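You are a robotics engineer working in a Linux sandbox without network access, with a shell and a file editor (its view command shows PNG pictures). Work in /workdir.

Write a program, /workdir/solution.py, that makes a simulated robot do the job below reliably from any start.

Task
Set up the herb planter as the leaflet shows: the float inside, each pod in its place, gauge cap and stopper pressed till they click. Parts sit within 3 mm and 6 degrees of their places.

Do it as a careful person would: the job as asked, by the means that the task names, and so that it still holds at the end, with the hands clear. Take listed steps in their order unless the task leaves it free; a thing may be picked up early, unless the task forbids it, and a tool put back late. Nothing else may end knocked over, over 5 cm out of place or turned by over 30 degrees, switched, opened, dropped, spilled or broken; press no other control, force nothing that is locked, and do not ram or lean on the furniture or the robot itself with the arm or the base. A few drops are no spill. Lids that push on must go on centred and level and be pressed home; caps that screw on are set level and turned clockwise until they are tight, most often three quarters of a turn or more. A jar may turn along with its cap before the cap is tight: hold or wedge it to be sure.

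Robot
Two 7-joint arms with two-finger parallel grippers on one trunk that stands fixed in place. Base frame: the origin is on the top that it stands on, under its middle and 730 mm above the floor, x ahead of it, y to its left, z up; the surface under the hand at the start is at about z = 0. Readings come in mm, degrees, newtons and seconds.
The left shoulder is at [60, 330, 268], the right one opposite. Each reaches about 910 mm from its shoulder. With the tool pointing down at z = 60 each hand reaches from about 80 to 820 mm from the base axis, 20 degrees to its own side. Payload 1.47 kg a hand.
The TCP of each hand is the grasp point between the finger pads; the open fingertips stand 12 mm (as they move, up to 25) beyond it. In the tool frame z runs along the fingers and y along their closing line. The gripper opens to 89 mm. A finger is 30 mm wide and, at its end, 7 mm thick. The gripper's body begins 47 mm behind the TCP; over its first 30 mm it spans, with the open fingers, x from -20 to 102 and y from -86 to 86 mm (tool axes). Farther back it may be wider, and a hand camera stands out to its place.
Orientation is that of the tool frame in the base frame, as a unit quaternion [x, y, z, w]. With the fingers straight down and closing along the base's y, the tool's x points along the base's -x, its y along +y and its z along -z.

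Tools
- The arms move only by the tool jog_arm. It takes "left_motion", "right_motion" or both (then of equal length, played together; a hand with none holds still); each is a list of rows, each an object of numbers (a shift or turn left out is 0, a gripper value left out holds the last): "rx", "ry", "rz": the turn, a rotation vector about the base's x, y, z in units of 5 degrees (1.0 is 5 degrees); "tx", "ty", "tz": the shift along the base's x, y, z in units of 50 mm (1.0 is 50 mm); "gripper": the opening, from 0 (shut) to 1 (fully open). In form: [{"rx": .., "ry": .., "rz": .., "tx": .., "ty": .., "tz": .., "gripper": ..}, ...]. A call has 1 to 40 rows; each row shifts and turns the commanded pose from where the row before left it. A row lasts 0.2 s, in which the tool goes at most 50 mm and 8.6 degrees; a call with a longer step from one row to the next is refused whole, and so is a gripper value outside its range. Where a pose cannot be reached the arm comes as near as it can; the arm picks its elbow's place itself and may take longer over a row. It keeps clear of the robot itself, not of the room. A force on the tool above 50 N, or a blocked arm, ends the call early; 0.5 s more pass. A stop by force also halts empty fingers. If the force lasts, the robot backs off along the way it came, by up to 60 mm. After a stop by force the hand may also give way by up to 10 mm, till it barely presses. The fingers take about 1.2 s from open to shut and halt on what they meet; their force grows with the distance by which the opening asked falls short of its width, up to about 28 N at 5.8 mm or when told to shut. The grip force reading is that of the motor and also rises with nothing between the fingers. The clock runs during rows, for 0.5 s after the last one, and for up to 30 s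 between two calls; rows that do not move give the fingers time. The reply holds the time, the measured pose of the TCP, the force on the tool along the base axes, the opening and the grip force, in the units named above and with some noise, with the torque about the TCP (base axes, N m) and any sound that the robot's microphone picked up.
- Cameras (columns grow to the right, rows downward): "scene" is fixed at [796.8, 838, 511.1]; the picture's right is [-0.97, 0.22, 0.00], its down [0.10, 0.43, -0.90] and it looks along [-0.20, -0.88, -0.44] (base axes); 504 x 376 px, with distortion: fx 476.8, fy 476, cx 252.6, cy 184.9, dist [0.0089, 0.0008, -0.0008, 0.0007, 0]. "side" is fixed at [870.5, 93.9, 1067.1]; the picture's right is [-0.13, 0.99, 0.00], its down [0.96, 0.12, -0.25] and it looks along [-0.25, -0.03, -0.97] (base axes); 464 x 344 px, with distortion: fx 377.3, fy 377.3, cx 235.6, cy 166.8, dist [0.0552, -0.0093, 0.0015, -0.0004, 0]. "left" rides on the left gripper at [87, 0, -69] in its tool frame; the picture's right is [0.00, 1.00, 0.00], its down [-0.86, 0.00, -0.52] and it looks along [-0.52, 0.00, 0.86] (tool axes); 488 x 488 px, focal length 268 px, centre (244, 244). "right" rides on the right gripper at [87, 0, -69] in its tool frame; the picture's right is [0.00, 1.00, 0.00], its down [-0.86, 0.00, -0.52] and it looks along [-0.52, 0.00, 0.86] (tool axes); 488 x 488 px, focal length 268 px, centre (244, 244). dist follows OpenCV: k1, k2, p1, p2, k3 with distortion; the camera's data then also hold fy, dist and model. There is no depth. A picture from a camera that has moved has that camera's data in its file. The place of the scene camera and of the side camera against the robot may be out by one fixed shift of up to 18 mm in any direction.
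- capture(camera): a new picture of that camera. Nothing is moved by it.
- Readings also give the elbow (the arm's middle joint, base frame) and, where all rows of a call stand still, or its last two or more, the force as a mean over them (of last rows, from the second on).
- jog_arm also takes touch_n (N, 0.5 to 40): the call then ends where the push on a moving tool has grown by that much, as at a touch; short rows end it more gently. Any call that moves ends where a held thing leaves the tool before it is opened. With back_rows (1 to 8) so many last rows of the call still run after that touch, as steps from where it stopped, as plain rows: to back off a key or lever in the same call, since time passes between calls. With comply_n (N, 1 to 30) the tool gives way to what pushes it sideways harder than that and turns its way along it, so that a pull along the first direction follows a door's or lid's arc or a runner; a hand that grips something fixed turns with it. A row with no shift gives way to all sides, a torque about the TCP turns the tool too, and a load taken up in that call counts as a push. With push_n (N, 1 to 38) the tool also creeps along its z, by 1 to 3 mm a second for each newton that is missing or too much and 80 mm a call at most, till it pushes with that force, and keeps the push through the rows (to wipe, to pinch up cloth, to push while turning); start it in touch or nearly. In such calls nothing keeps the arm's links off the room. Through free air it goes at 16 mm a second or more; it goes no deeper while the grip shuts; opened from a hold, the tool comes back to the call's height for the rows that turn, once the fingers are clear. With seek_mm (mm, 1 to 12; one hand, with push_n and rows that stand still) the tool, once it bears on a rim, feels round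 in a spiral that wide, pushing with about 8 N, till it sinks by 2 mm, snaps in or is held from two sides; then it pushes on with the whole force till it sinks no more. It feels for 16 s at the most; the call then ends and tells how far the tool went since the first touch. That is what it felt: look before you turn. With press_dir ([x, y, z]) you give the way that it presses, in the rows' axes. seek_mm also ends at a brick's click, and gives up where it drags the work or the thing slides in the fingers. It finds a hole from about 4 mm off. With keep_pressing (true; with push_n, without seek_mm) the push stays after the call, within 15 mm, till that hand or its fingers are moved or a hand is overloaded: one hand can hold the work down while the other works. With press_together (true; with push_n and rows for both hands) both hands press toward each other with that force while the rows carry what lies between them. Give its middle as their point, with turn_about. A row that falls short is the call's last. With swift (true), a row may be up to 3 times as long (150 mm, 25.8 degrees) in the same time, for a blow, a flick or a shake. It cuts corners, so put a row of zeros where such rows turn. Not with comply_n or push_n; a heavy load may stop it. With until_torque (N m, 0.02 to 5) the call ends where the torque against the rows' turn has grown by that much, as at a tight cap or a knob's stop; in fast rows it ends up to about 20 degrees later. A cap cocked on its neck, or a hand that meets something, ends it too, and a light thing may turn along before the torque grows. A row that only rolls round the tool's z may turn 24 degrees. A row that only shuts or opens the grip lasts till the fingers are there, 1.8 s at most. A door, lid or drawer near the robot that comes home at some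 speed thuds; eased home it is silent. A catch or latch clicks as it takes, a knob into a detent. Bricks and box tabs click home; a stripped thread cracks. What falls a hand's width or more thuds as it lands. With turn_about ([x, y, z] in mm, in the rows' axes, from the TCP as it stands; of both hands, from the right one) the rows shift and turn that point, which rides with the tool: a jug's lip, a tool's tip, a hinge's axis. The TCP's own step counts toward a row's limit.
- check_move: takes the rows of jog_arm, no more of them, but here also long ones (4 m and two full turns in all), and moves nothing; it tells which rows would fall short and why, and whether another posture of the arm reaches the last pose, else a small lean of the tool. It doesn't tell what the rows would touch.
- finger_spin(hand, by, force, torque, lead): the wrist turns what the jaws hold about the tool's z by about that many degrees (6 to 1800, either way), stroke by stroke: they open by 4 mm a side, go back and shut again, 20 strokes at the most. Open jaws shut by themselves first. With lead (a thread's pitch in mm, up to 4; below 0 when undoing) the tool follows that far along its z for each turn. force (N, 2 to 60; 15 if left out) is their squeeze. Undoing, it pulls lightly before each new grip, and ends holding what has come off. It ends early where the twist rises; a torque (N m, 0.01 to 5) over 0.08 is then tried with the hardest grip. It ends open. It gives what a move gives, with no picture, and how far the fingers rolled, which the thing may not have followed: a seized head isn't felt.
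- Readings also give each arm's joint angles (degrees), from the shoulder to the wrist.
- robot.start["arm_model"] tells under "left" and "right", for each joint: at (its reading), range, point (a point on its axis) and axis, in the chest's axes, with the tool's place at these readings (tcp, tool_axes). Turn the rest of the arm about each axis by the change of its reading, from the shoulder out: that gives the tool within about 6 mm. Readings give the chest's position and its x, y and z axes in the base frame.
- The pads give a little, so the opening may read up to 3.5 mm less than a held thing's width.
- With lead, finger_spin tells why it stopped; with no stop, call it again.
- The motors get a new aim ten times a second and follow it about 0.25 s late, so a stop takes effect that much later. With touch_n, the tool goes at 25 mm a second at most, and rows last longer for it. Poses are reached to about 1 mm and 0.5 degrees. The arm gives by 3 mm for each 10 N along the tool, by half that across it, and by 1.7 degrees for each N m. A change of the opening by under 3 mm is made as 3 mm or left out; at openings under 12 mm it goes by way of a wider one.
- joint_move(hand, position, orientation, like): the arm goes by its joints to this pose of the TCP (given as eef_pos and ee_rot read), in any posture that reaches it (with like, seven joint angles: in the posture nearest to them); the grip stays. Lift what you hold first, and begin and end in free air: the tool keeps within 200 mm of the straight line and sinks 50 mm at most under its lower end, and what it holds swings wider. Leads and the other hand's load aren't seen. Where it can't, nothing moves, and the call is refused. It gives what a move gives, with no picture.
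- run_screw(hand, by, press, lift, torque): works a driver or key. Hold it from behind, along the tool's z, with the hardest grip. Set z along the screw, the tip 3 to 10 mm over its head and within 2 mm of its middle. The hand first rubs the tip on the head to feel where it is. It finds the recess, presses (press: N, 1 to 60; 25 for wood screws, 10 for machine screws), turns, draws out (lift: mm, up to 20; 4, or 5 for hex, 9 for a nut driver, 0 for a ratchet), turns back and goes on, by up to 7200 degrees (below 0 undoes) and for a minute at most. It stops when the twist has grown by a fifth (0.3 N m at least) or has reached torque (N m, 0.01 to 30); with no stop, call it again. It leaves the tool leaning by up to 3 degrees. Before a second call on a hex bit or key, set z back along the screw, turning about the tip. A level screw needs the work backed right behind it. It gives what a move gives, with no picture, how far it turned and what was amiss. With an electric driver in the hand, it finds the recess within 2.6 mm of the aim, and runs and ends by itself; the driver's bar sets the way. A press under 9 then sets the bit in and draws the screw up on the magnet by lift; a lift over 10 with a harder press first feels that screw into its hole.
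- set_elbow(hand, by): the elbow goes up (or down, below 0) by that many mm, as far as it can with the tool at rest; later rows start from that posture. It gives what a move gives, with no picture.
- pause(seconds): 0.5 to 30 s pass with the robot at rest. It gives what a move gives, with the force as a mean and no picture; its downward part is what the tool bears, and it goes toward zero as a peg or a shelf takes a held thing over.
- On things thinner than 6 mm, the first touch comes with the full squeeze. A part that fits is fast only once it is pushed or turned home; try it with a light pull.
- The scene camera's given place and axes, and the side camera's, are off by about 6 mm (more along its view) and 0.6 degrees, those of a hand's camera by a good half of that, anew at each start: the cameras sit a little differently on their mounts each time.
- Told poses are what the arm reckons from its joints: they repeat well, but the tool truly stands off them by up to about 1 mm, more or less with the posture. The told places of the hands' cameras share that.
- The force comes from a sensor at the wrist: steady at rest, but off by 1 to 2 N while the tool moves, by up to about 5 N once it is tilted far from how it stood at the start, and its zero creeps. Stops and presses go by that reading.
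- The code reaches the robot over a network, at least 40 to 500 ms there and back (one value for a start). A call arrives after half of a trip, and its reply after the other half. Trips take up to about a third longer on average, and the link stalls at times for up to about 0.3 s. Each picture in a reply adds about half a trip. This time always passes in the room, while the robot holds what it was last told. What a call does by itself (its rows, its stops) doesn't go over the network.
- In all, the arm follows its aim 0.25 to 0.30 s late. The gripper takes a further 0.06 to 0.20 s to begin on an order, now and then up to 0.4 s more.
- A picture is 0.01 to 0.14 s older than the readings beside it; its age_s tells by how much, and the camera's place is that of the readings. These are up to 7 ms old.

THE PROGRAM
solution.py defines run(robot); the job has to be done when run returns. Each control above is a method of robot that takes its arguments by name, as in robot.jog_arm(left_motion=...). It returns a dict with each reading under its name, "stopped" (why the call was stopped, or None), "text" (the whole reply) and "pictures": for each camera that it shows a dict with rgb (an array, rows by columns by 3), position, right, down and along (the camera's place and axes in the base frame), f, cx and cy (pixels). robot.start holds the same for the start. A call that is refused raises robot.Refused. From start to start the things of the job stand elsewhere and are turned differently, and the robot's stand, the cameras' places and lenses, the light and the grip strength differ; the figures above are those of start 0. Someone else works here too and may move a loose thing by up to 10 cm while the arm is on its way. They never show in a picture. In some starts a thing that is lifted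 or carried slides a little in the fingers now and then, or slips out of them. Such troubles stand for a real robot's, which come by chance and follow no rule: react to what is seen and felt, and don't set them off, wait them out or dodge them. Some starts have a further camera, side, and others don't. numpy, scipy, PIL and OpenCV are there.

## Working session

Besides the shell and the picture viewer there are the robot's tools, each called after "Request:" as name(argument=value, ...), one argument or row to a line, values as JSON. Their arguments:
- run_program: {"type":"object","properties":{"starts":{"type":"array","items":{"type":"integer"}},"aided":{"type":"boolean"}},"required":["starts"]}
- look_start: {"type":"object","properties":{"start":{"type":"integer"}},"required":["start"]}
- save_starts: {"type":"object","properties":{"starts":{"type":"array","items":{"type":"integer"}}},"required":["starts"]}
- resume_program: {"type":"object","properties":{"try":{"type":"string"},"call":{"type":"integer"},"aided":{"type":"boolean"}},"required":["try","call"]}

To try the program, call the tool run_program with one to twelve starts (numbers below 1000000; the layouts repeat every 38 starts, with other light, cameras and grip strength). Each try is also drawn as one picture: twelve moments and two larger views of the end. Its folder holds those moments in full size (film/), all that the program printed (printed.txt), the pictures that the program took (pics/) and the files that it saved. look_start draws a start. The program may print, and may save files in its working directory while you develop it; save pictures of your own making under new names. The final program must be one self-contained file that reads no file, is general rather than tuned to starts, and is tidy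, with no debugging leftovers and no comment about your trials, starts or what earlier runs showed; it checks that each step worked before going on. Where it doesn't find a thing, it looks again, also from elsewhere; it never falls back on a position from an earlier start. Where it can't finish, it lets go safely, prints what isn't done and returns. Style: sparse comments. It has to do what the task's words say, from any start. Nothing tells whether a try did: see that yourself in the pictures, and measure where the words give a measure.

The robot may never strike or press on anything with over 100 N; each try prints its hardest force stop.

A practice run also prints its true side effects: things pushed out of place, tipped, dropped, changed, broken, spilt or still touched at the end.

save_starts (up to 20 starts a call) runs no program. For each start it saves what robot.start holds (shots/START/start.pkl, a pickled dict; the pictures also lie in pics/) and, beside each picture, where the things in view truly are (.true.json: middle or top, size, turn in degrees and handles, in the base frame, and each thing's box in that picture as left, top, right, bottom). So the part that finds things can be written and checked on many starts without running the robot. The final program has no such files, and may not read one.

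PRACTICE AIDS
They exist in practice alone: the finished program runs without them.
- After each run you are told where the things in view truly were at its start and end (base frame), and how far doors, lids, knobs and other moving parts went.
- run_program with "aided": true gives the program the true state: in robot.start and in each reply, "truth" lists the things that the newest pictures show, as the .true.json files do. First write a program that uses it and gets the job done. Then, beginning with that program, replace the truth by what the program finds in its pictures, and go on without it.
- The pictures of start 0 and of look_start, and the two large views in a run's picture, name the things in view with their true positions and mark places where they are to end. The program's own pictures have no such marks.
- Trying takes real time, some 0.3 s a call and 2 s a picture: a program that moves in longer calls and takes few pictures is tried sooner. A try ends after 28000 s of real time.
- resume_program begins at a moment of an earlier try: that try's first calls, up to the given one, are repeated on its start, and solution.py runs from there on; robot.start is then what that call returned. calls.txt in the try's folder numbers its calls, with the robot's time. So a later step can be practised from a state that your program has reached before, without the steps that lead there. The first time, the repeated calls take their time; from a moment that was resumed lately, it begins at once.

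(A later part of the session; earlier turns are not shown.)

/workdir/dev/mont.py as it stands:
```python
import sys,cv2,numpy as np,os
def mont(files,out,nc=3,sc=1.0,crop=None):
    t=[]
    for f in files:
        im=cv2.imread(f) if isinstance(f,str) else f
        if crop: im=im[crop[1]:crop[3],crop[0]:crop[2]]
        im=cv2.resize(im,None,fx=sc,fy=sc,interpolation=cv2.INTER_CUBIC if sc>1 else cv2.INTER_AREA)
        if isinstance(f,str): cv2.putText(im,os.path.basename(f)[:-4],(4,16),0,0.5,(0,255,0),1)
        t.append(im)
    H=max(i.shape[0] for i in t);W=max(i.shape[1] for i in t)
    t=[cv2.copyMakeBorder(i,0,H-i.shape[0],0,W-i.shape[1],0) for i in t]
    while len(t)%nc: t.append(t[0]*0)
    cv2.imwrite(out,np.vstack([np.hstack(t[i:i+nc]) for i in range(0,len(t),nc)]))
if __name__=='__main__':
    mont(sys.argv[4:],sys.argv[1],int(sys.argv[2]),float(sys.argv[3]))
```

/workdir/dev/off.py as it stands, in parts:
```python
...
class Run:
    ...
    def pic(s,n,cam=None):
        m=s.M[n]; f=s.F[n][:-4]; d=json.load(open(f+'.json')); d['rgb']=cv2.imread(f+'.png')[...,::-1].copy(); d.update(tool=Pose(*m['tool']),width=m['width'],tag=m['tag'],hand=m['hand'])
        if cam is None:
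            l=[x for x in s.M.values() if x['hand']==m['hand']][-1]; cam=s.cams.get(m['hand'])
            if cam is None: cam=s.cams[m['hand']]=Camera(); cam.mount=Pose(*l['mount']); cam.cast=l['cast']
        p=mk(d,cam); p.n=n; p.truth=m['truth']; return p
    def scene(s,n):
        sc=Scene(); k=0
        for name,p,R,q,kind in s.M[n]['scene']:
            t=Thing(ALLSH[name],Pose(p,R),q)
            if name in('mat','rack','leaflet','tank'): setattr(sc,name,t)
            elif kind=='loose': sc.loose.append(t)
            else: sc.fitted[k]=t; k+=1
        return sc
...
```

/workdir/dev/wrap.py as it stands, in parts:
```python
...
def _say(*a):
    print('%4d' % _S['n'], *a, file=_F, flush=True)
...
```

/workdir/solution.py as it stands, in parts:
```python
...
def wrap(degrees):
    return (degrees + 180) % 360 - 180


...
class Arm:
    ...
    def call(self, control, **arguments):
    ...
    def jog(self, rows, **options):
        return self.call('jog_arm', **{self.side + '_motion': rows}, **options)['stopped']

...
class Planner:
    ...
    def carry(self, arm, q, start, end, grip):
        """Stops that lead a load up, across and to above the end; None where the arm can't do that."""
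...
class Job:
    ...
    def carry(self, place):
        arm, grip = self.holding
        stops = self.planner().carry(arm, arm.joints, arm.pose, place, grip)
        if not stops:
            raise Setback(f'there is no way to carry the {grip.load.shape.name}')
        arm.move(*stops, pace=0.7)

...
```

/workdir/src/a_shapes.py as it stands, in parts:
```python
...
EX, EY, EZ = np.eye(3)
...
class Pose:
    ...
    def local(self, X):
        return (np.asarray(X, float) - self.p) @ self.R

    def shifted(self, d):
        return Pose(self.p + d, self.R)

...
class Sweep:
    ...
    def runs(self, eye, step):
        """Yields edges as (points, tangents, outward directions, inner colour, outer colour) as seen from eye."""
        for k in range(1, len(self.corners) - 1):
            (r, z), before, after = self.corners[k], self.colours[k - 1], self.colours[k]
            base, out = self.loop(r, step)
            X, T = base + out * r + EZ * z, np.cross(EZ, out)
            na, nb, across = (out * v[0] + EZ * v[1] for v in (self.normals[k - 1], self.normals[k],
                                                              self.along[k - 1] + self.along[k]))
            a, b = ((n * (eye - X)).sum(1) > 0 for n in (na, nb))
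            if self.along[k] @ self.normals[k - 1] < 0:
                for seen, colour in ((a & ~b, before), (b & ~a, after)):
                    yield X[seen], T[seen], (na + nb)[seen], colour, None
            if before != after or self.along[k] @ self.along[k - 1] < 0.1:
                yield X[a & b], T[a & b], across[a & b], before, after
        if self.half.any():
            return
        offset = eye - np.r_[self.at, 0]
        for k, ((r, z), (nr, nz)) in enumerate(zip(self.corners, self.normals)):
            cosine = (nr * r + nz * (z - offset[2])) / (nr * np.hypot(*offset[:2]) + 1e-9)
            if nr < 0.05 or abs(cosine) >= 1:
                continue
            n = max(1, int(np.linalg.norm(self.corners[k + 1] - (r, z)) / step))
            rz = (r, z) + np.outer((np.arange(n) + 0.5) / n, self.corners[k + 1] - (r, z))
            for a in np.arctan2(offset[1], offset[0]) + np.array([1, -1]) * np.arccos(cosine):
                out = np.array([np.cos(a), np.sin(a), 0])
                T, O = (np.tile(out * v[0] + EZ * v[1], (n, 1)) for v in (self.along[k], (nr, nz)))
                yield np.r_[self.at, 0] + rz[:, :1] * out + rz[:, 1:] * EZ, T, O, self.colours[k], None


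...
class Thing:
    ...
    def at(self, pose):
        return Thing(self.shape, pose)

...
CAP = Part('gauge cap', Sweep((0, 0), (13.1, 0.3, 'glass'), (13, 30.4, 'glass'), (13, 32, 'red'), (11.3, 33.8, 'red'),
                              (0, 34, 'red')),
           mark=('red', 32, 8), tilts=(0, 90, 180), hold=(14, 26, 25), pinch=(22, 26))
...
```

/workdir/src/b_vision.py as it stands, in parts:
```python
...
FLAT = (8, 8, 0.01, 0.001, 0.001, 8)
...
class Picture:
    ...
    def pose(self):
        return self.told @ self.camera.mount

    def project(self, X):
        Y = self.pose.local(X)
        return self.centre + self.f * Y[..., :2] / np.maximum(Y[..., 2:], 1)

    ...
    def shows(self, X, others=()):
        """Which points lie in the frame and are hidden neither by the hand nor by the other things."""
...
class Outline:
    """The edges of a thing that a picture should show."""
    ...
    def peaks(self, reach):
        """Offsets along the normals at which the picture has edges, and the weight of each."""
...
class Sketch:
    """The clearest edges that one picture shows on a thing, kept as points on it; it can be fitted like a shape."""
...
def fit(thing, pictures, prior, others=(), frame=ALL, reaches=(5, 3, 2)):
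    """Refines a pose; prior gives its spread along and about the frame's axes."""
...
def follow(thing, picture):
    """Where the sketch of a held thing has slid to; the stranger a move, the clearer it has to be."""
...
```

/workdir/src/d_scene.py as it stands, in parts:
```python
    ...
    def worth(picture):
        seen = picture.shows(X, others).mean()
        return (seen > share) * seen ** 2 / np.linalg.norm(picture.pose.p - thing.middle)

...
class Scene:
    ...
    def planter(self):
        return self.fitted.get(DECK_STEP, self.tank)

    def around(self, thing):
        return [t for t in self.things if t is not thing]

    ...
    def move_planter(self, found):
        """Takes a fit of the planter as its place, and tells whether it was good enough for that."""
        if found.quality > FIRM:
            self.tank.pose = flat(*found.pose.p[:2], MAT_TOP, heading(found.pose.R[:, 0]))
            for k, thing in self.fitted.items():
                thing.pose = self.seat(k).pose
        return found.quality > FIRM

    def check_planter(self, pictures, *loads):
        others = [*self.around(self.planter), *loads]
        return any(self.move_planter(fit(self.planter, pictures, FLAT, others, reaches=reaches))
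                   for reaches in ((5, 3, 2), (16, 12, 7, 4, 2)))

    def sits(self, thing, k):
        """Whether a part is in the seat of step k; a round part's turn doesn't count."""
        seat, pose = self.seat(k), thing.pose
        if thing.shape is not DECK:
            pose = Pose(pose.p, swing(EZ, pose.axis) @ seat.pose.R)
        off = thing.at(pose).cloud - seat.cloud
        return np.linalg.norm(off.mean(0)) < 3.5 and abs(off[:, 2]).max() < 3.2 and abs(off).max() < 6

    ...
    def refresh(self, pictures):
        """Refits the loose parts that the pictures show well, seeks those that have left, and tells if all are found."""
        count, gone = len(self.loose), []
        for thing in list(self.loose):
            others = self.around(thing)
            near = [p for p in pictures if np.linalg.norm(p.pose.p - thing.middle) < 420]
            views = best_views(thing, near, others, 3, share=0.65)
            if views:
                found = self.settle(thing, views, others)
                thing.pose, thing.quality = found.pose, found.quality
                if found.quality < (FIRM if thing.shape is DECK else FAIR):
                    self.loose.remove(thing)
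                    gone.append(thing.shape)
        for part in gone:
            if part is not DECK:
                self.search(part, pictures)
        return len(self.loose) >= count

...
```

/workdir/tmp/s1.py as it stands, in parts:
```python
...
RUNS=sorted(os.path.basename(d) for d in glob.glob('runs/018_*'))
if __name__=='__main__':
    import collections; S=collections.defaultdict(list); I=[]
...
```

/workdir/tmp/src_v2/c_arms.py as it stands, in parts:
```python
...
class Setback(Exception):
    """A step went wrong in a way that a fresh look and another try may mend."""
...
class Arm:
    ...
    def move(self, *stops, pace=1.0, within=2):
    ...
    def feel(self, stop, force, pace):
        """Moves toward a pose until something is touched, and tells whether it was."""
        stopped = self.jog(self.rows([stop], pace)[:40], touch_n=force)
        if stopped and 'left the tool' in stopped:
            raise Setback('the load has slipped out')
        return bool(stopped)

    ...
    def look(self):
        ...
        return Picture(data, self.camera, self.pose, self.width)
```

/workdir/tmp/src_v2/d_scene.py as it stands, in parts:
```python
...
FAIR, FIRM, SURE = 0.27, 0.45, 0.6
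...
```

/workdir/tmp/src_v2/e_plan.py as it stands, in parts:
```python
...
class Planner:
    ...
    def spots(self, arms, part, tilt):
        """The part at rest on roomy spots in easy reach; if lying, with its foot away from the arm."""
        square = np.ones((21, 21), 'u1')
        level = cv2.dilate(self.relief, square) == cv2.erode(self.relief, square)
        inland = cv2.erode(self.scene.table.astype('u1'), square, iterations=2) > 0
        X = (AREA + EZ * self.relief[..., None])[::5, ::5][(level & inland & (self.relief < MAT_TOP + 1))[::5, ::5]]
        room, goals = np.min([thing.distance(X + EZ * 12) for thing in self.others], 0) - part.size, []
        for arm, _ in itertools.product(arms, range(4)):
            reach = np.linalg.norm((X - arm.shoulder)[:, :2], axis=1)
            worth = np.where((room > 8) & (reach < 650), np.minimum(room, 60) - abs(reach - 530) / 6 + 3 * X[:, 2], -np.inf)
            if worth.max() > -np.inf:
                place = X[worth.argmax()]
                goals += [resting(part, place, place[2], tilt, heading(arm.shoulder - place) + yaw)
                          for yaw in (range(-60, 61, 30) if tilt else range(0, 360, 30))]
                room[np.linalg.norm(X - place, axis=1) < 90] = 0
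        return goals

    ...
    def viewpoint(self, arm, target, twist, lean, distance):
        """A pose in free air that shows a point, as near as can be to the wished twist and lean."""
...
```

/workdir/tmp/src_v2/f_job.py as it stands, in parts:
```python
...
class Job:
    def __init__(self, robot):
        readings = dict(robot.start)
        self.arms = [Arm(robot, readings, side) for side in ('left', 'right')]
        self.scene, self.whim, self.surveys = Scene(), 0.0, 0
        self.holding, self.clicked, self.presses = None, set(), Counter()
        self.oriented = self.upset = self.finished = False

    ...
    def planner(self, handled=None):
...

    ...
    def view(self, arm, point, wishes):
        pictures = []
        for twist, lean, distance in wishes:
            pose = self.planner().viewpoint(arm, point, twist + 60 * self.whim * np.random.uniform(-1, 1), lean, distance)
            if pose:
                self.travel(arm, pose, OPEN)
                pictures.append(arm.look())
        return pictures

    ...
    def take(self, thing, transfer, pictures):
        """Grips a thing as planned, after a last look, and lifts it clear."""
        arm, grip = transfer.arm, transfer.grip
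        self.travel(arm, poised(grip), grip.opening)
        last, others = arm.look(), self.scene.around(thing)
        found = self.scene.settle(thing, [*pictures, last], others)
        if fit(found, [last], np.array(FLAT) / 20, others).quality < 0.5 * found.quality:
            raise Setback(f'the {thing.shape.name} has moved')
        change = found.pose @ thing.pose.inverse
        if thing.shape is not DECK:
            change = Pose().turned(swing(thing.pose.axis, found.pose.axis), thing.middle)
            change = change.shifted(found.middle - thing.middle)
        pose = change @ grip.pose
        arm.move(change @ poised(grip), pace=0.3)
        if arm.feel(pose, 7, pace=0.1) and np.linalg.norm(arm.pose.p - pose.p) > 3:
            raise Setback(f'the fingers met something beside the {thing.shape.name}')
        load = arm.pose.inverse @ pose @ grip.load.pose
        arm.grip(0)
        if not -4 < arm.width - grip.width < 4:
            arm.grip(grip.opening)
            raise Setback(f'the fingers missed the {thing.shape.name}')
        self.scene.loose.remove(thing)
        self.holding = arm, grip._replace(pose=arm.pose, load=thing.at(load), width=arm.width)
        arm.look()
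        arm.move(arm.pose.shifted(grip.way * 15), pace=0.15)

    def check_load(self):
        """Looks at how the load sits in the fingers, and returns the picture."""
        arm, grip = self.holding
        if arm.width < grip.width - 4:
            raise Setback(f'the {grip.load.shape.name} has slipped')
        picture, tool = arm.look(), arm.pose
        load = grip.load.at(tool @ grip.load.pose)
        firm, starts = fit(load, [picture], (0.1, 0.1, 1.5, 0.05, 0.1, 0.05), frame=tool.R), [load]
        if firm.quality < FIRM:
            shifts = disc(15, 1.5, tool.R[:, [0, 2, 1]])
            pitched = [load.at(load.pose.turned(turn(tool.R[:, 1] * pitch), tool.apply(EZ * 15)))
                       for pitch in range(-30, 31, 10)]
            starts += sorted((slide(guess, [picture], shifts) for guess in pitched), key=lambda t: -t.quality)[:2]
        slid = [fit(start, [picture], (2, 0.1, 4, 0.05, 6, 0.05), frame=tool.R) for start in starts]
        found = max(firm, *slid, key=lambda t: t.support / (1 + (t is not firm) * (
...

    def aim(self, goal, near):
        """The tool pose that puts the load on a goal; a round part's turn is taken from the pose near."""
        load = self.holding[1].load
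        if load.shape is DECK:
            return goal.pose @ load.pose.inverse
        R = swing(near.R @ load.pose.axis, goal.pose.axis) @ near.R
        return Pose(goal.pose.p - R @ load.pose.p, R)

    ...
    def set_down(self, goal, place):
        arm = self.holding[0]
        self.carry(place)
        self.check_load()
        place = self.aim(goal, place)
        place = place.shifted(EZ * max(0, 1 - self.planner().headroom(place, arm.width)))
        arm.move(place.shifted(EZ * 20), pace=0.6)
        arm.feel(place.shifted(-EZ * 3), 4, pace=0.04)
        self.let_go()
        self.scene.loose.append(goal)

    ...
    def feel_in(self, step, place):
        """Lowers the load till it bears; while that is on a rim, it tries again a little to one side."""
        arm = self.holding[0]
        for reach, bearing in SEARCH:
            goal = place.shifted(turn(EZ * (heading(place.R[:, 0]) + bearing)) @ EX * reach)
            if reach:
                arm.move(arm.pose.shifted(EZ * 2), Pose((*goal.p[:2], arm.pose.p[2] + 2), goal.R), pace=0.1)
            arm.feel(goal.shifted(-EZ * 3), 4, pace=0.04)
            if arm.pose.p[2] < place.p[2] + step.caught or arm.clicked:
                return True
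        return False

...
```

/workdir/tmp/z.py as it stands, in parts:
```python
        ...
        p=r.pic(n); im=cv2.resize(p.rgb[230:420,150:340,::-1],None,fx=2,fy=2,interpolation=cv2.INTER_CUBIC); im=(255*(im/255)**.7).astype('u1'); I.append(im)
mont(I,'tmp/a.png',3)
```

```bash
cd /workdir && python - <<'E'
s=open('src/f_job.py').read()
old=s[s.index("        load = arm.pose.inverse @ pose @ grip.load.pose\n"):s.index("    def aim(")]
new='''        load = arm.pose.inverse @ pose @ grip.load.pose
        load.p[1] = grip.load.pose.p[1]
        arm.grip(0)
        if not -4 < arm.width - grip.width < 4:
            arm.grip(grip.opening)
            raise Setback(f'the fingers missed the {thing.shape.name}')
        self.scene.loose.remove(thing)
        self.holding = arm, grip._replace(pose=arm.pose, load=thing.at(load), width=arm.width)
        self.sketch = Sketch(thing.at(arm.pose @ load), arm.look())
        arm.move(arm.pose.shifted(grip.way * 15), pace=0.15)

    def check_load(self):
        """Looks at how the load sits in the fingers, and returns the picture."""
        arm, grip = self.holding
        if arm.width < grip.width - 4:
            raise Setback(f'the {grip.load.shape.name} has slipped')
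        picture = arm.look()
        found = follow(Thing(self.sketch, arm.pose @ grip.load.pose), picture)
        load = arm.pose.inverse @ found.pose
        load.p[1] = grip.load.pose.p[1]
        self.holding = arm, grip._replace(load=Thing(grip.load.shape, load, found.quality))
        return picture

'''
s=s.replace(old,new)
s=s.replace("self.holding, self.clicked, self.presses = None, set(), Counter()","self.holding, self.sketch, self.clicked, self.presses = None, None, set(), Counter()")
s=s.replace("arm.feel(goal.shifted(-EZ * 3), 4, pace=0.04)","arm.feel(goal.shifted(-EZ * 6), 4, pace=0.04)")
s=s.replace("arm.feel(place.shifted(-EZ * 3), 4, pace=0.04)","arm.feel(place.shifted(-EZ * 5), 4, pace=0.04)")
open('src/f_job.py','w').write(s)
s=open('src/d_scene.py').read()
old=s[s.index("    def check_planter("):s.index("    def sits(")]
new='''    def check_planter(self, pictures, *loads):
        """Tells whether the pictures show the planter in or near its place, and takes that from them if they can."""
        others = [*self.around(self.planter), *loads]
        near = fit(self.planter, pictures, FLAT, others)
        return (self.move_planter(near)
                or self.move_planter(fit(self.planter, pictures, FLAT, others, reaches=(16, 12, 7, 4, 2)))
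                or near.quality > 0.6 * FAIR and abs(near.cloud - self.planter.cloud).max() < 2.5)

'''
s=s.replace(old,new)
open('src/d_scene.py','w').write(s)
E
cat > tmp/c1.py <<'E'
exec(open('dev/off.py').read())
import collections; S=collections.defaultdict(list)
for run in sorted(os.path.basename(d) for d in glob.glob('runs/018_*')):
    r=Run(run); ns=[n for n,m in r.M.items() if m['tag']=='confirm']; groups=[]
    for n in ns:
        if groups and len(r.M[n]['scene'])==len(r.M[groups[-1][-1]]['scene']) and n-groups[-1][-1]<7 and len(groups[-1])<2: groups[-1].append(n)
        else: groups.append([n])
    for g in groups:
        sc=r.scene(g[-1]); P=[r.pic(n) for n in g]; k=len(sc.fitted)
        if not 1<=k<13 or g[0]>ns[-10]-1 and k>=12 and False: continue
        if k==1: sc.fitted[1]=sc.seat(1); ks=[(2,0),(3,0),(4,0),(6,0)]
        else: ks=[(k,1)]+([(k+3,0)] if 4<=k<10 else [])+([(3,0)] if k==2 else [])
        for j,pres in ks:
            seat=sc.seat(j); others=sc.things+([sc.seat(k)] if j!=k and k>1 else [])
            if P[0].shows(seat.cloud).mean()<.8: continue
            sq=fit(seat,P,FLAT,others); f=max(sq,fit(sq,P,(3,3,3,4,4,1),others,reaches=(8,6,4,2)),key=lambda t:t.quality+.04*(t is sq))
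            S[seat.shape.name[-3:],pres].append((f.quality,sc.sits(f,j)))
for k,v in sorted(S.items()): v=np.array(v); print(k,len(v),np.percentile(v[:,0],[0,10,50,90,100]),'sits',v[:,1].mean(), 'maxq sits',v[v[:,1]>0,0].max(initial=0))
E
python tmp/c1.py
```

```text
('cap', 0) 9 [0.01 0.02 0.02 0.03 0.03] sits 0.8888888888888888 maxq sits 0.027811638306621842
('cap', 1) 8 [0.33 0.34 0.48 0.61 0.63] sits 1.0 maxq sits 0.6317919088531808
('ome', 0) 24 [0.03 0.03 0.07 0.18 0.22] sits 0.8333333333333334 maxq sits 0.18968362111430395
('ome', 1) 40 [0.5  0.53 0.63 0.7  0.72] sits 0.975 maxq sits 0.7156867968952086
('per', 0) 17 [0.01 0.01 0.02 0.02 0.02] sits 0.9411764705882353 maxq sits 0.021294759452857945
('per', 1) 8 [0.69 0.72 0.75 0.78 0.78] sits 1.0 maxq sits 0.7812962585910921
('pod', 0) 24 [0.02 0.02 0.03 0.04 0.04] sits 1.0 maxq sits 0.038560379838989654
('pod', 1) 24 [0.54 0.56 0.66 0.73 0.77] sits 1.0 maxq sits 0.7694916924773554
('pot', 0) 20 [0.04 0.07 0.28 0.37 0.49] sits 0.1 maxq sits 0.07384333483467093
('pot', 1) 24 [0.72 0.74 0.78 0.81 0.81] sits 1.0 maxq sits 0.8115331549869415
```

```bash
cd /workdir && cat > tmp/c2.py <<'E'
exec(open('dev/off.py').read())
def detail(t,p,others):
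    o=Outline(t,p,others); off,w=o.peaks(3); m=np.minimum(1,(w*np.exp(-.5*(off/1.2)**2)).sum(1))
    size=260; c=p.project(t.middle); r=t.shape.size*p.f/p.pose.local(t.middle)[2]*1.2; k=size/2/r
    M=np.array([[k,0,size/2-k*c[0]],[0,k,size/2-k*c[1]]]); im=cv2.warpAffine(p.rgb[...,::-1],M,(size,size),flags=cv2.INTER_CUBIC); im=(255*(im/255)**.7).astype('u1')
    for uv,cr,mm in zip(o.uv,o.crease,m):
        q=(uv*k+M[:,2])*16; cv2.circle(im,(int(q[0]),int(q[1])),24,(255,255,0) if cr else (0,int(255*mm),int(255*(1-mm))),-1,cv2.LINE_AA,4)
    cv2.putText(im,'%.2f %.2f'%(t.quality,m[~o.crease].mean()),(2,12),0,.45,(255,255,255),1); return im
if __name__=='__main__':
    C=[]
    for run in sorted(os.path.basename(d) for d in glob.glob('runs/018_*')):
        r=Run(run); ns=list(r.M)
        for a,b in zip(ns,ns[1:]):
            if r.M[a]['tag']==r.M[b]['tag'] and r.M[a]['tag'] in('confirm','advance') and b-a<7:
                sc=r.scene(b)
                if len(sc.fitted)!=2: continue
                P=[r.pic(a),r.pic(b)]; t=sc.seat(2) if r.M[a]['tag']=='confirm' else [t for t in sc.loose if t.shape is CAP][0]
                f=fit(t,P,FLAT,sc.around(t)); C.append((f.quality,[detail(f,p,sc.around(t)) for p in P]))
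    C.sort(key=lambda c:c[0]); print([round(c[0],2) for c in C]); mont([i for c in C[:9] for i in c[1]],'tmp/a.png',6)
E
python tmp/c2.py
```

```text
[np.float64(0.28), np.float64(0.29), np.float64(0.29), np.float64(0.31), np.float64(0.31), np.float64(0.32), np.float64(0.33), np.float64(0.36), np.float64(0.37), np.float64(0.4), np.float64(0.41), np.float64(0.42), np.float64(0.44), np.float64(0.45), np.float64(0.5), np.float64(0.51), np.float64(0.52), np.float64(0.53), np.float64(0.54), np.float64(0.55), np.float64(0.57), np.float64(0.57), np.float64(0.59), np.float64(0.59), np.float64(0.6), np.float64(0.61), np.float64(0.62), np.float64(0.62), np.float64(0.64), np.float64(0.65), np.float64(0.68), np.float64(0.68)]
```

View /workdir/tmp/a.png

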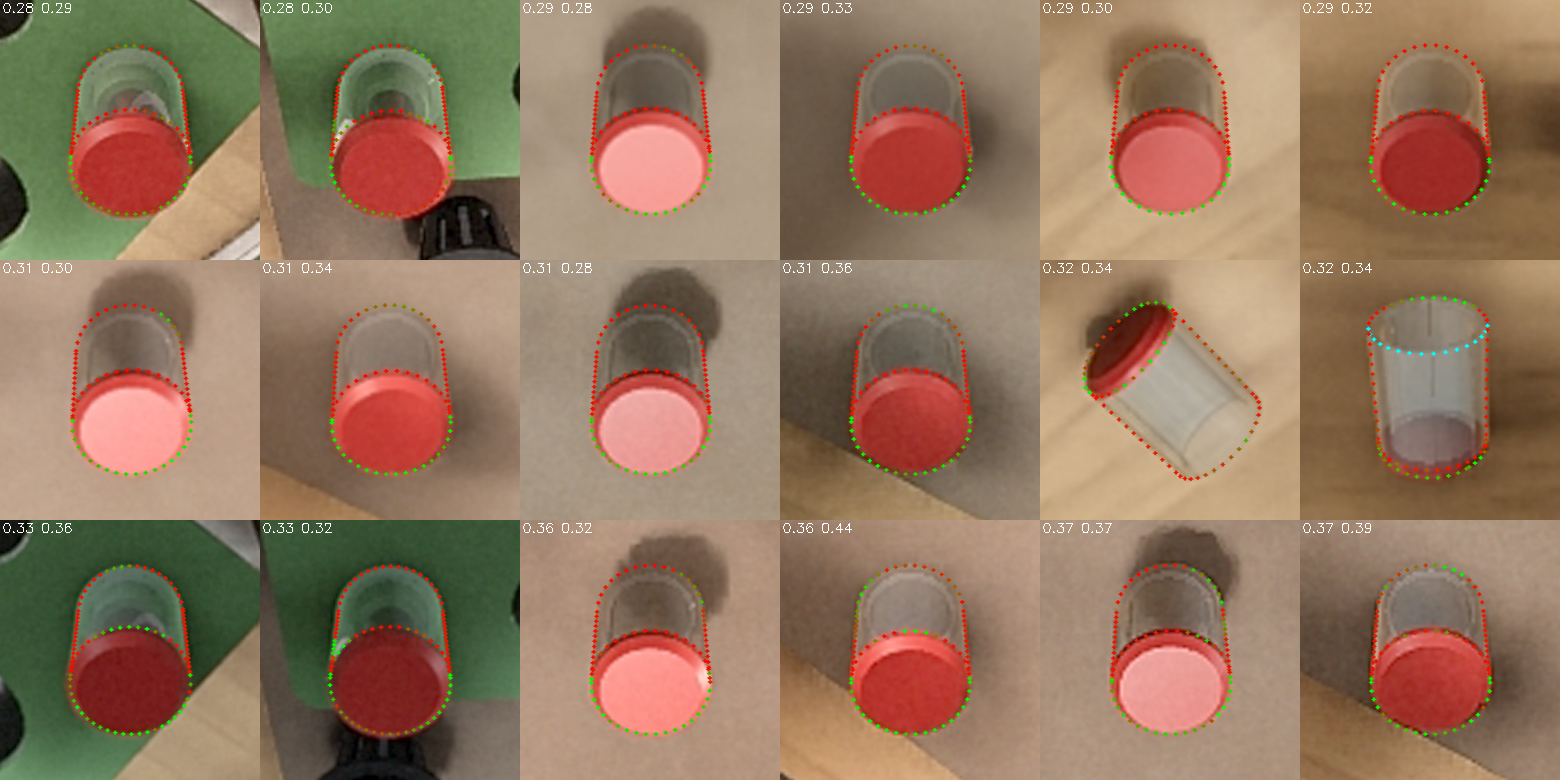

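```bash
cd /workdir && python - <<'E'
s=open('src/a_shapes.py').read()
old='''            if before != after or self.along[k] @ self.along[k - 1] < 0.1:
                yield X[a & b], T[a & b], across[a & b], before, after
'''
new='''            if before == 'glass' != after:
                before, after, across = after, before, -across
            if before != after or self.along[k] @ self.along[k - 1] < 0.1:
                yield X[a & b], T[a & b], across[a & b], before, after
'''
assert old in s
open('src/a_shapes.py','w').write(s.replace(old,new))
E
python tmp/c2.py | sed 's/np.float64//g'; python tmp/c1.py | head -2; cat tmp/d1.py
```

```text
[(0.36), (0.36), (0.4), (0.41), (0.42), (0.43), (0.43), (0.45), (0.47), (0.48), (0.48), (0.5), (0.54), (0.54), (0.55), (0.56), (0.57), (0.58), (0.58), (0.61), (0.62), (0.63), (0.64), (0.65), (0.66), (0.67), (0.67), (0.68), (0.68), (0.69), (0.72), (0.73)]
('cap', 0) 9 [0.02 0.02 0.02 0.03 0.04] sits 0.8888888888888888 maxq sits 0.0371566547715791
('cap', 1) 8 [0.41 0.44 0.56 0.67 0.69] sits 1.0 maxq sits 0.6941675557327055
exec(open('dev/off.py').read())
def err(t,T):
    g=min([x for x in T if x.shape is t.shape],key=lambda x:np.linalg.norm(np.array(x.t['centre'])-t.middle))
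    return g,t.middle-np.array(g.t['centre'])
I=[]
for s in map(int,sys.argv[1:]):
    if s<38: P,cams,T,d=dataset(s); truth=d['truth']
    else:
        run=os.path.basename(glob.glob(f'runs/01[23]_start{s}')[0]); P,cams=logset(run); truth=pickle.load(open(f'runs/{run}/truth.pkl','rb')); T=true_things(truth)
    S=[p for p in P if p.tag=='survey']; C=[p for p in P if p.tag in('survey','calib')]; t0=time.time()
    for h,c in cams.items(): balance(c,[p for p in S if p.hand==h])
    sc=Scene(); sc.find_mat(S); sc.leaflet=find_leaflet(S); sc.tank=sc.find_tank(S); deck=sc.find_deck(S,[MAT_TOP]); sc.loose=[deck]
    for h,c in cams.items(): calibrate(c,[p for p in C if p.hand==h],[sc.tank,deck],sc.things)
    sc.mat=fit(sc.mat,S,FLAT); sc.rack=Thing(RACK,sc.mat.pose); sc.table=find_table(S,sc.mat,sc.leaflet); t4=time.time()
    I.append(cv2.cvtColor(sc.table.astype('u1')*200,cv2.COLOR_GRAY2BGR))
    sc.take_stock(C); out=[]
    for part in (DECK,STOPPER,*PODS,FLOAT,POT,CAP,DOME):
        got=[t for t in sc.loose if t.shape is part]
        out.append('%s[%s]'%(part.name[:4],' '.join('%.2f'%t.quality+('' if np.linalg.norm(err(t,T)[1][:2 if part is DECK else 3])<2.5 and abs(t.tilt-err(t,T)[0].t['tilt'])<4 else '!%s t%.0f/%.0f'%(err(t,T)[1].round(),t.tilt,err(t,T)[0].t['tilt'])) for t in got)+' MISSING'*(sc.missing(part))))
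    print(s,'tank %.2f'%fit(sc.tank,C,FLAT,sc.around(sc.tank)).quality,*out,'%.0fs'%(time.time()-t4))
mont(I,'tmp/a%s.png'%sys.argv[1],5)
```

```bash
cd /workdir && python - <<'E'
s=open('src/f_job.py').read()
old='''            pose = self.planner().viewpoint(arm, point, twist + 60 * self.whim * np.random.uniform(-1, 1), lean, distance)
'''
new='''            twist += 60 * self.whim * np.random.uniform(-1, 1)
            pose = self.planner().viewpoint(arm, point, twist, lean, distance)
'''
assert old in s; open('src/f_job.py','w').write(s.replace(old,new))
s=open('src/e_plan.py').read()
old='''            worth = np.where((room > 8) & (reach < 650), np.minimum(room, 60) - abs(reach - 530) / 6 + 3 * X[:, 2], -np.inf)
'''
new='''            worth = np.minimum(room, 60) - abs(reach - 530) / 6 + 3 * X[:, 2]
            worth[(room < 8) | (reach > 650)] = -np.inf
'''
assert old in s; open('src/e_plan.py','w').write(s.replace(old,new))
s=open('src/d_scene.py').read()
s=s.replace('"""Refits the loose parts that the pictures show well, seeks those that have left, and tells if all are found."""','"""Refits the loose parts that are well in view, seeks those that have left, and tells if all are found."""')
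open('src/d_scene.py','w').write(s)
E
awk 'length>120{print FILENAME": "FNR}' src/*.py; ./build.sh dev; python -m pyflakes solution.py 2>&1 | head; cat dev/sum.sh
```

```text
1784 solution.py
python3.13: No module named pyflakes
#!/bin/sh
# dev/sum.sh RUNPREFIX : one-line events per run
for d in /workdir/runs/$1_start*; do echo "## $(basename $d) $(tail -1 $d/trace.txt) | $(tail -1 $d/printed.txt | cut -c1-150)"
grep -E 'SETBACK|NOT |GONE|NEW|thud|left the tool|force on the tool [^c]|blocked' $d/trace.txt | cut -c1-150 | uniq -f1 | head -${2:-14}; done
```

Request:
run_program(
  starts=[114],
  aided=true,
)

```text
start 114: the program ran to its end; ended at 1177 s after 711 calls; force stops 0; side effects: none; picture: runs/019_start114/film.png
truly, at the start (base frame, mm): level float middle [689.0, 38.0, 48.0], turned -155.0 degrees; green planter deck middle [645.0, -290.0, 18.0], turned 90.0 degrees; black net pot middle [544.0, -418.0, 36.0], turned -39.0 degrees; purple basil pod middle [688.0, 155.0, 47.0], turned 174.0 degrees; clear dome middle [605.0, -9.0, 34.0], turned 114.0 degrees; black net pot middle [495.0, -317.0, 36.0], turned 90.0 degrees; yellow mint pod middle [514.0, 391.0, 47.0], turned 173.0 degrees; clear dome middle [547.0, 209.0, 34.0], turned -13.0 degrees; black net pot middle [537.0, -222.0, 36.0], turned 169.0 degrees; orange thyme pod middle [635.0, 87.0, 47.0], turned -60.0 degrees; clear dome middle [633.0, 327.0, 34.0], turned -97.0 degrees; gauge cap middle [733.0, 141.0, 21.0], turned -1.0 degrees; blue filler stopper middle [684.0, 206.0, 19.0], turned -83.0 degrees; herb planter leaflet middle [217.0, -29.0, 133.0], turned 106.0 degrees; white planter tank middle [495.0, -25.0, 38.0], turned 90.0 degrees; brown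 potting mat middle [585.0, -25.0, 12.0], turned 90.0 degrees
truly, at the end (base frame, mm): level float middle [474.0, -133.0, 53.0], turned 136.0 degrees; green planter deck middle [495.0, -25.0, 70.0], turned 90.0 degrees; black net pot middle [495.0, -77.0, 58.0], turned 31.0 degrees; purple basil pod middle [495.0, -77.0, 73.0], turned 165.0 degrees; clear dome middle [495.0, -77.0, 101.0], turned 164.0 degrees; black net pot middle [496.0, -8.0, 58.0], turned 100.0 degrees; yellow mint pod middle [497.0, -7.0, 73.0], turned -121.0 degrees; clear dome middle [496.0, 63.0, 101.0], turned -4.0 degrees; black net pot middle [496.0, 63.0, 58.0], turned 179.0 degrees; orange thyme pod middle [496.0, 63.0, 73.0], turned -47.0 degrees; clear dome middle [496.0, -8.0, 101.0], turned -107.0 degrees; gauge cap middle [473.0, -133.0, 89.0], turned 79.0 degrees; blue filler stopper middle [515.0, -133.0, 77.0], turned -36.0 degrees
Trying again: the left arm stopped: stopped in row 7 (left hand): the held thing left the tool; the commanded pose is now the measured one
Trying again: the dome has moved
The planter is set up.
```

```bash
cd /workdir && grep -n -B7 -A22 "left the tool" runs/019_start114/trace.txt | cut -c1-170 | head -60; grep -E "load q" runs/019_start114/trace.txt | awk '{print}' | cut -c1-100 | grep -vE "d \[ ?-?0\.[0-9]? +-?0\.[0-9]? +-?0\.[0-9]? ?\]"
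```

```text
133- 375     let go [ 0.4 -1.5  0.2] tilt 0.1
134- 386     planter q0.68 d [-0.   0.8 -0. ] -0.07 err[-0.   0.1 -0.
135- 386     confirm q0.59 [ 0.5  0.5 -0. ] tilt 0.0 err[-1.1  0.1  0. ]
136- 386     confirm q0.62 [ 0.4  0.7 -0.7] tilt 0.3 err[-1.1  0.1  0. ]
137- 386 == step 8 mint pod t=655 real 621 cpu 97
138- 393 take mint pod@[514.7 390.6  47. ] t0 q0.61 err[ 0.7 -0.4 -0. ] left lean 0->0 twist -8->28 gap 20 
139- 404     held w31.9 [-0.2  0.  -0.9] q [ 11.   9. -19. 130.   4.  42. -10.]
140: 405     jog_arm {} [512.6 359.9 203.7] F [ 0.6 -0.6  1.2] w0.0 stopped in row 7 (left hand): the held thing left the tool thud
141: 405 SETBACK the left arm stopped: stopped in row 7 (left hand): the held thing left the tool; the commanded pose is now the measured one
142- 405 recover
143- 406     let go [ 18.  367.   92.9] tilt 0.3
144- 436     planter q0.65 d [ 0.  -0.7  0. ] 0.10 err[-0.  -0.6  0.
145- 436 stock 
146-       thyme pod@[635.   86.5  47. ] t0 q0.43 err[ 0.  -0.5 -0. ] 
147-       dome@[633.  326.2  33.5] t0 q0.78 err[ 0.  -0.8 -0.5] 
148-       dome@[604.5  -8.9  33.5] t0 q0.68 err[-0.5  0.1 -0.5] 
149-       dome@[547.6 208.   33.5] t0 q0.58 err[ 0.6 -1.  -0.5] 
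150-       mint pod@[566.4 385.9  23.9] t84 q0.63 err[ 0.4 -0.1 -0.1]
151- 436 == step 8 mint pod t=718 real 676 cpu 105
152- 441 take mint pod@[566.8 385.5  23.9] t84 q0.69 err[ 0.8 -0.5 -0.1] left lean 0->0 twist -13->120 gap 20 to [689.  182.7  23.9] t84
153- 452     held w31.6 [ 0.6  0.  -0.1] q [ 10.  25. -17. 116.  11.  40. -21.]
154- 454     load q0.73 d [-1.   0.   1.5] turn [-0.   1.3  0.1] err[ 0.5 -1.8 -0. ]
155- 456     jog_arm {'touch_n': 4} [686.1 194.8  39. ] F [0.6 0.3 1.4] w31.6 stopped in row 14 (left hand): touch 
156- 456     let go [702.1 145.6  20.3] tilt 84.4
157- 459 == step 8 mint pod t=763 real 715 cpu 110
158- 466 take mint pod@[690.2 183.2  23.9] t84 q0.68 err[ 0.2 -0.8 -0.1] left lean 38->46 twist -60->-59 gap 20 to [565. 285.  47.] t0
159- 477     held w31.6 [ 0.2  0.  -0.7] q [   6.   40.   -4.   97.   59.   45. -113.]
160- 479     load q0.58 d [-0.1  0.  -0.2] turn [-0.   0.1  0. ] err[-0.3 -0.1 -0.3]
161- 481     jog_arm {'touch_n': 4} [570.2 274.7  65.6] F [ 0.3 -0.2  1.3] w31.6 stopped in row 13 (left hand): touch 
162- 481     let go [565.2 285.5   8.7] tilt 0.2
163- 484 == step 8 mint pod t=804 real 753 cpu 113
 136     load q0.46 d [-0.3  0.  -1.1] turn [ 0.  -0.1  0. ] err[-0.1 -0.8 -0.1]
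 234     load q0.47 d [ 0.2  0.  -1.4] turn [ 0.  0. -0.] err[-0.5 -0.   0.7]
 454     load q0.73 d [-1.   0.   1.5] turn [-0.   1.3  0.1] err[ 0.5 -1.8 -0. ]
 538     load q0.69 d [0.5 0.  2.8] turn [ 0.2  0.3 -0.1] err[-0.2 -0.9 -1.1]
```

```bash
cd /workdir && cat > dev/drop.py <<'E'


# ================= practice only: lets go of loads on the way, to exercise recovery
_carry = Job.carry; _dropped = set(); _rng = {}
def _c2(self, place):
    arm, grip = self.holding; k = len(self.scene.fitted)
    rng = _rng.setdefault(0, np.random.default_rng(int(abs(self.scene.tank.pose.p[1]) * 1000) + SEED))
    if k not in _dropped and rng.random() < DROP_P:
        _dropped.add(k); stops = self.planner().carry(arm, arm.joints, arm.pose, place, grip)
        if stops:
            rows = arm.rows(stops, 0.7); n = int(rng.uniform(0.15, 1) * len(rows))
            for i in range(0, n, 40): arm.jog(rows[i:min(n, i + 40)])
            _say('TESTDROP', grip.load.shape.name, 'at', grip.load.at(arm.pose @ grip.load.pose).middle)
            arm.grip(grip.width + 12); arm.call('pause', seconds=1.5); arm.move(arm.pose.shifted(EZ * 40)); arm.grip(0)
            raise Setback('test drop')
    return _carry(self, place)
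Job.carry = _c2
E
cat > build.sh <<'E'
#!/bin/sh
# ./build.sh [dev [DROP_P SEED]]
cd /workdir; cat src/[a-z]_*.py > solution.py
[ -n "$1" ] && cat dev/wrap.py >> solution.py
[ -n "$2" ] && { echo "DROP_P, SEED = $2, $3" >> solution.py; cat dev/drop.py >> solution.py; }
wc -l solution.py
E
sed -i 's/SETBACK|NOT /TESTDROP|SETBACK [^t]|SETBACK th|NOT /; s/|thud//' dev/sum.sh; ./build.sh dev 0.25 1; cp -r src tmp/src_v3
```

```text
1802 solution.py
```

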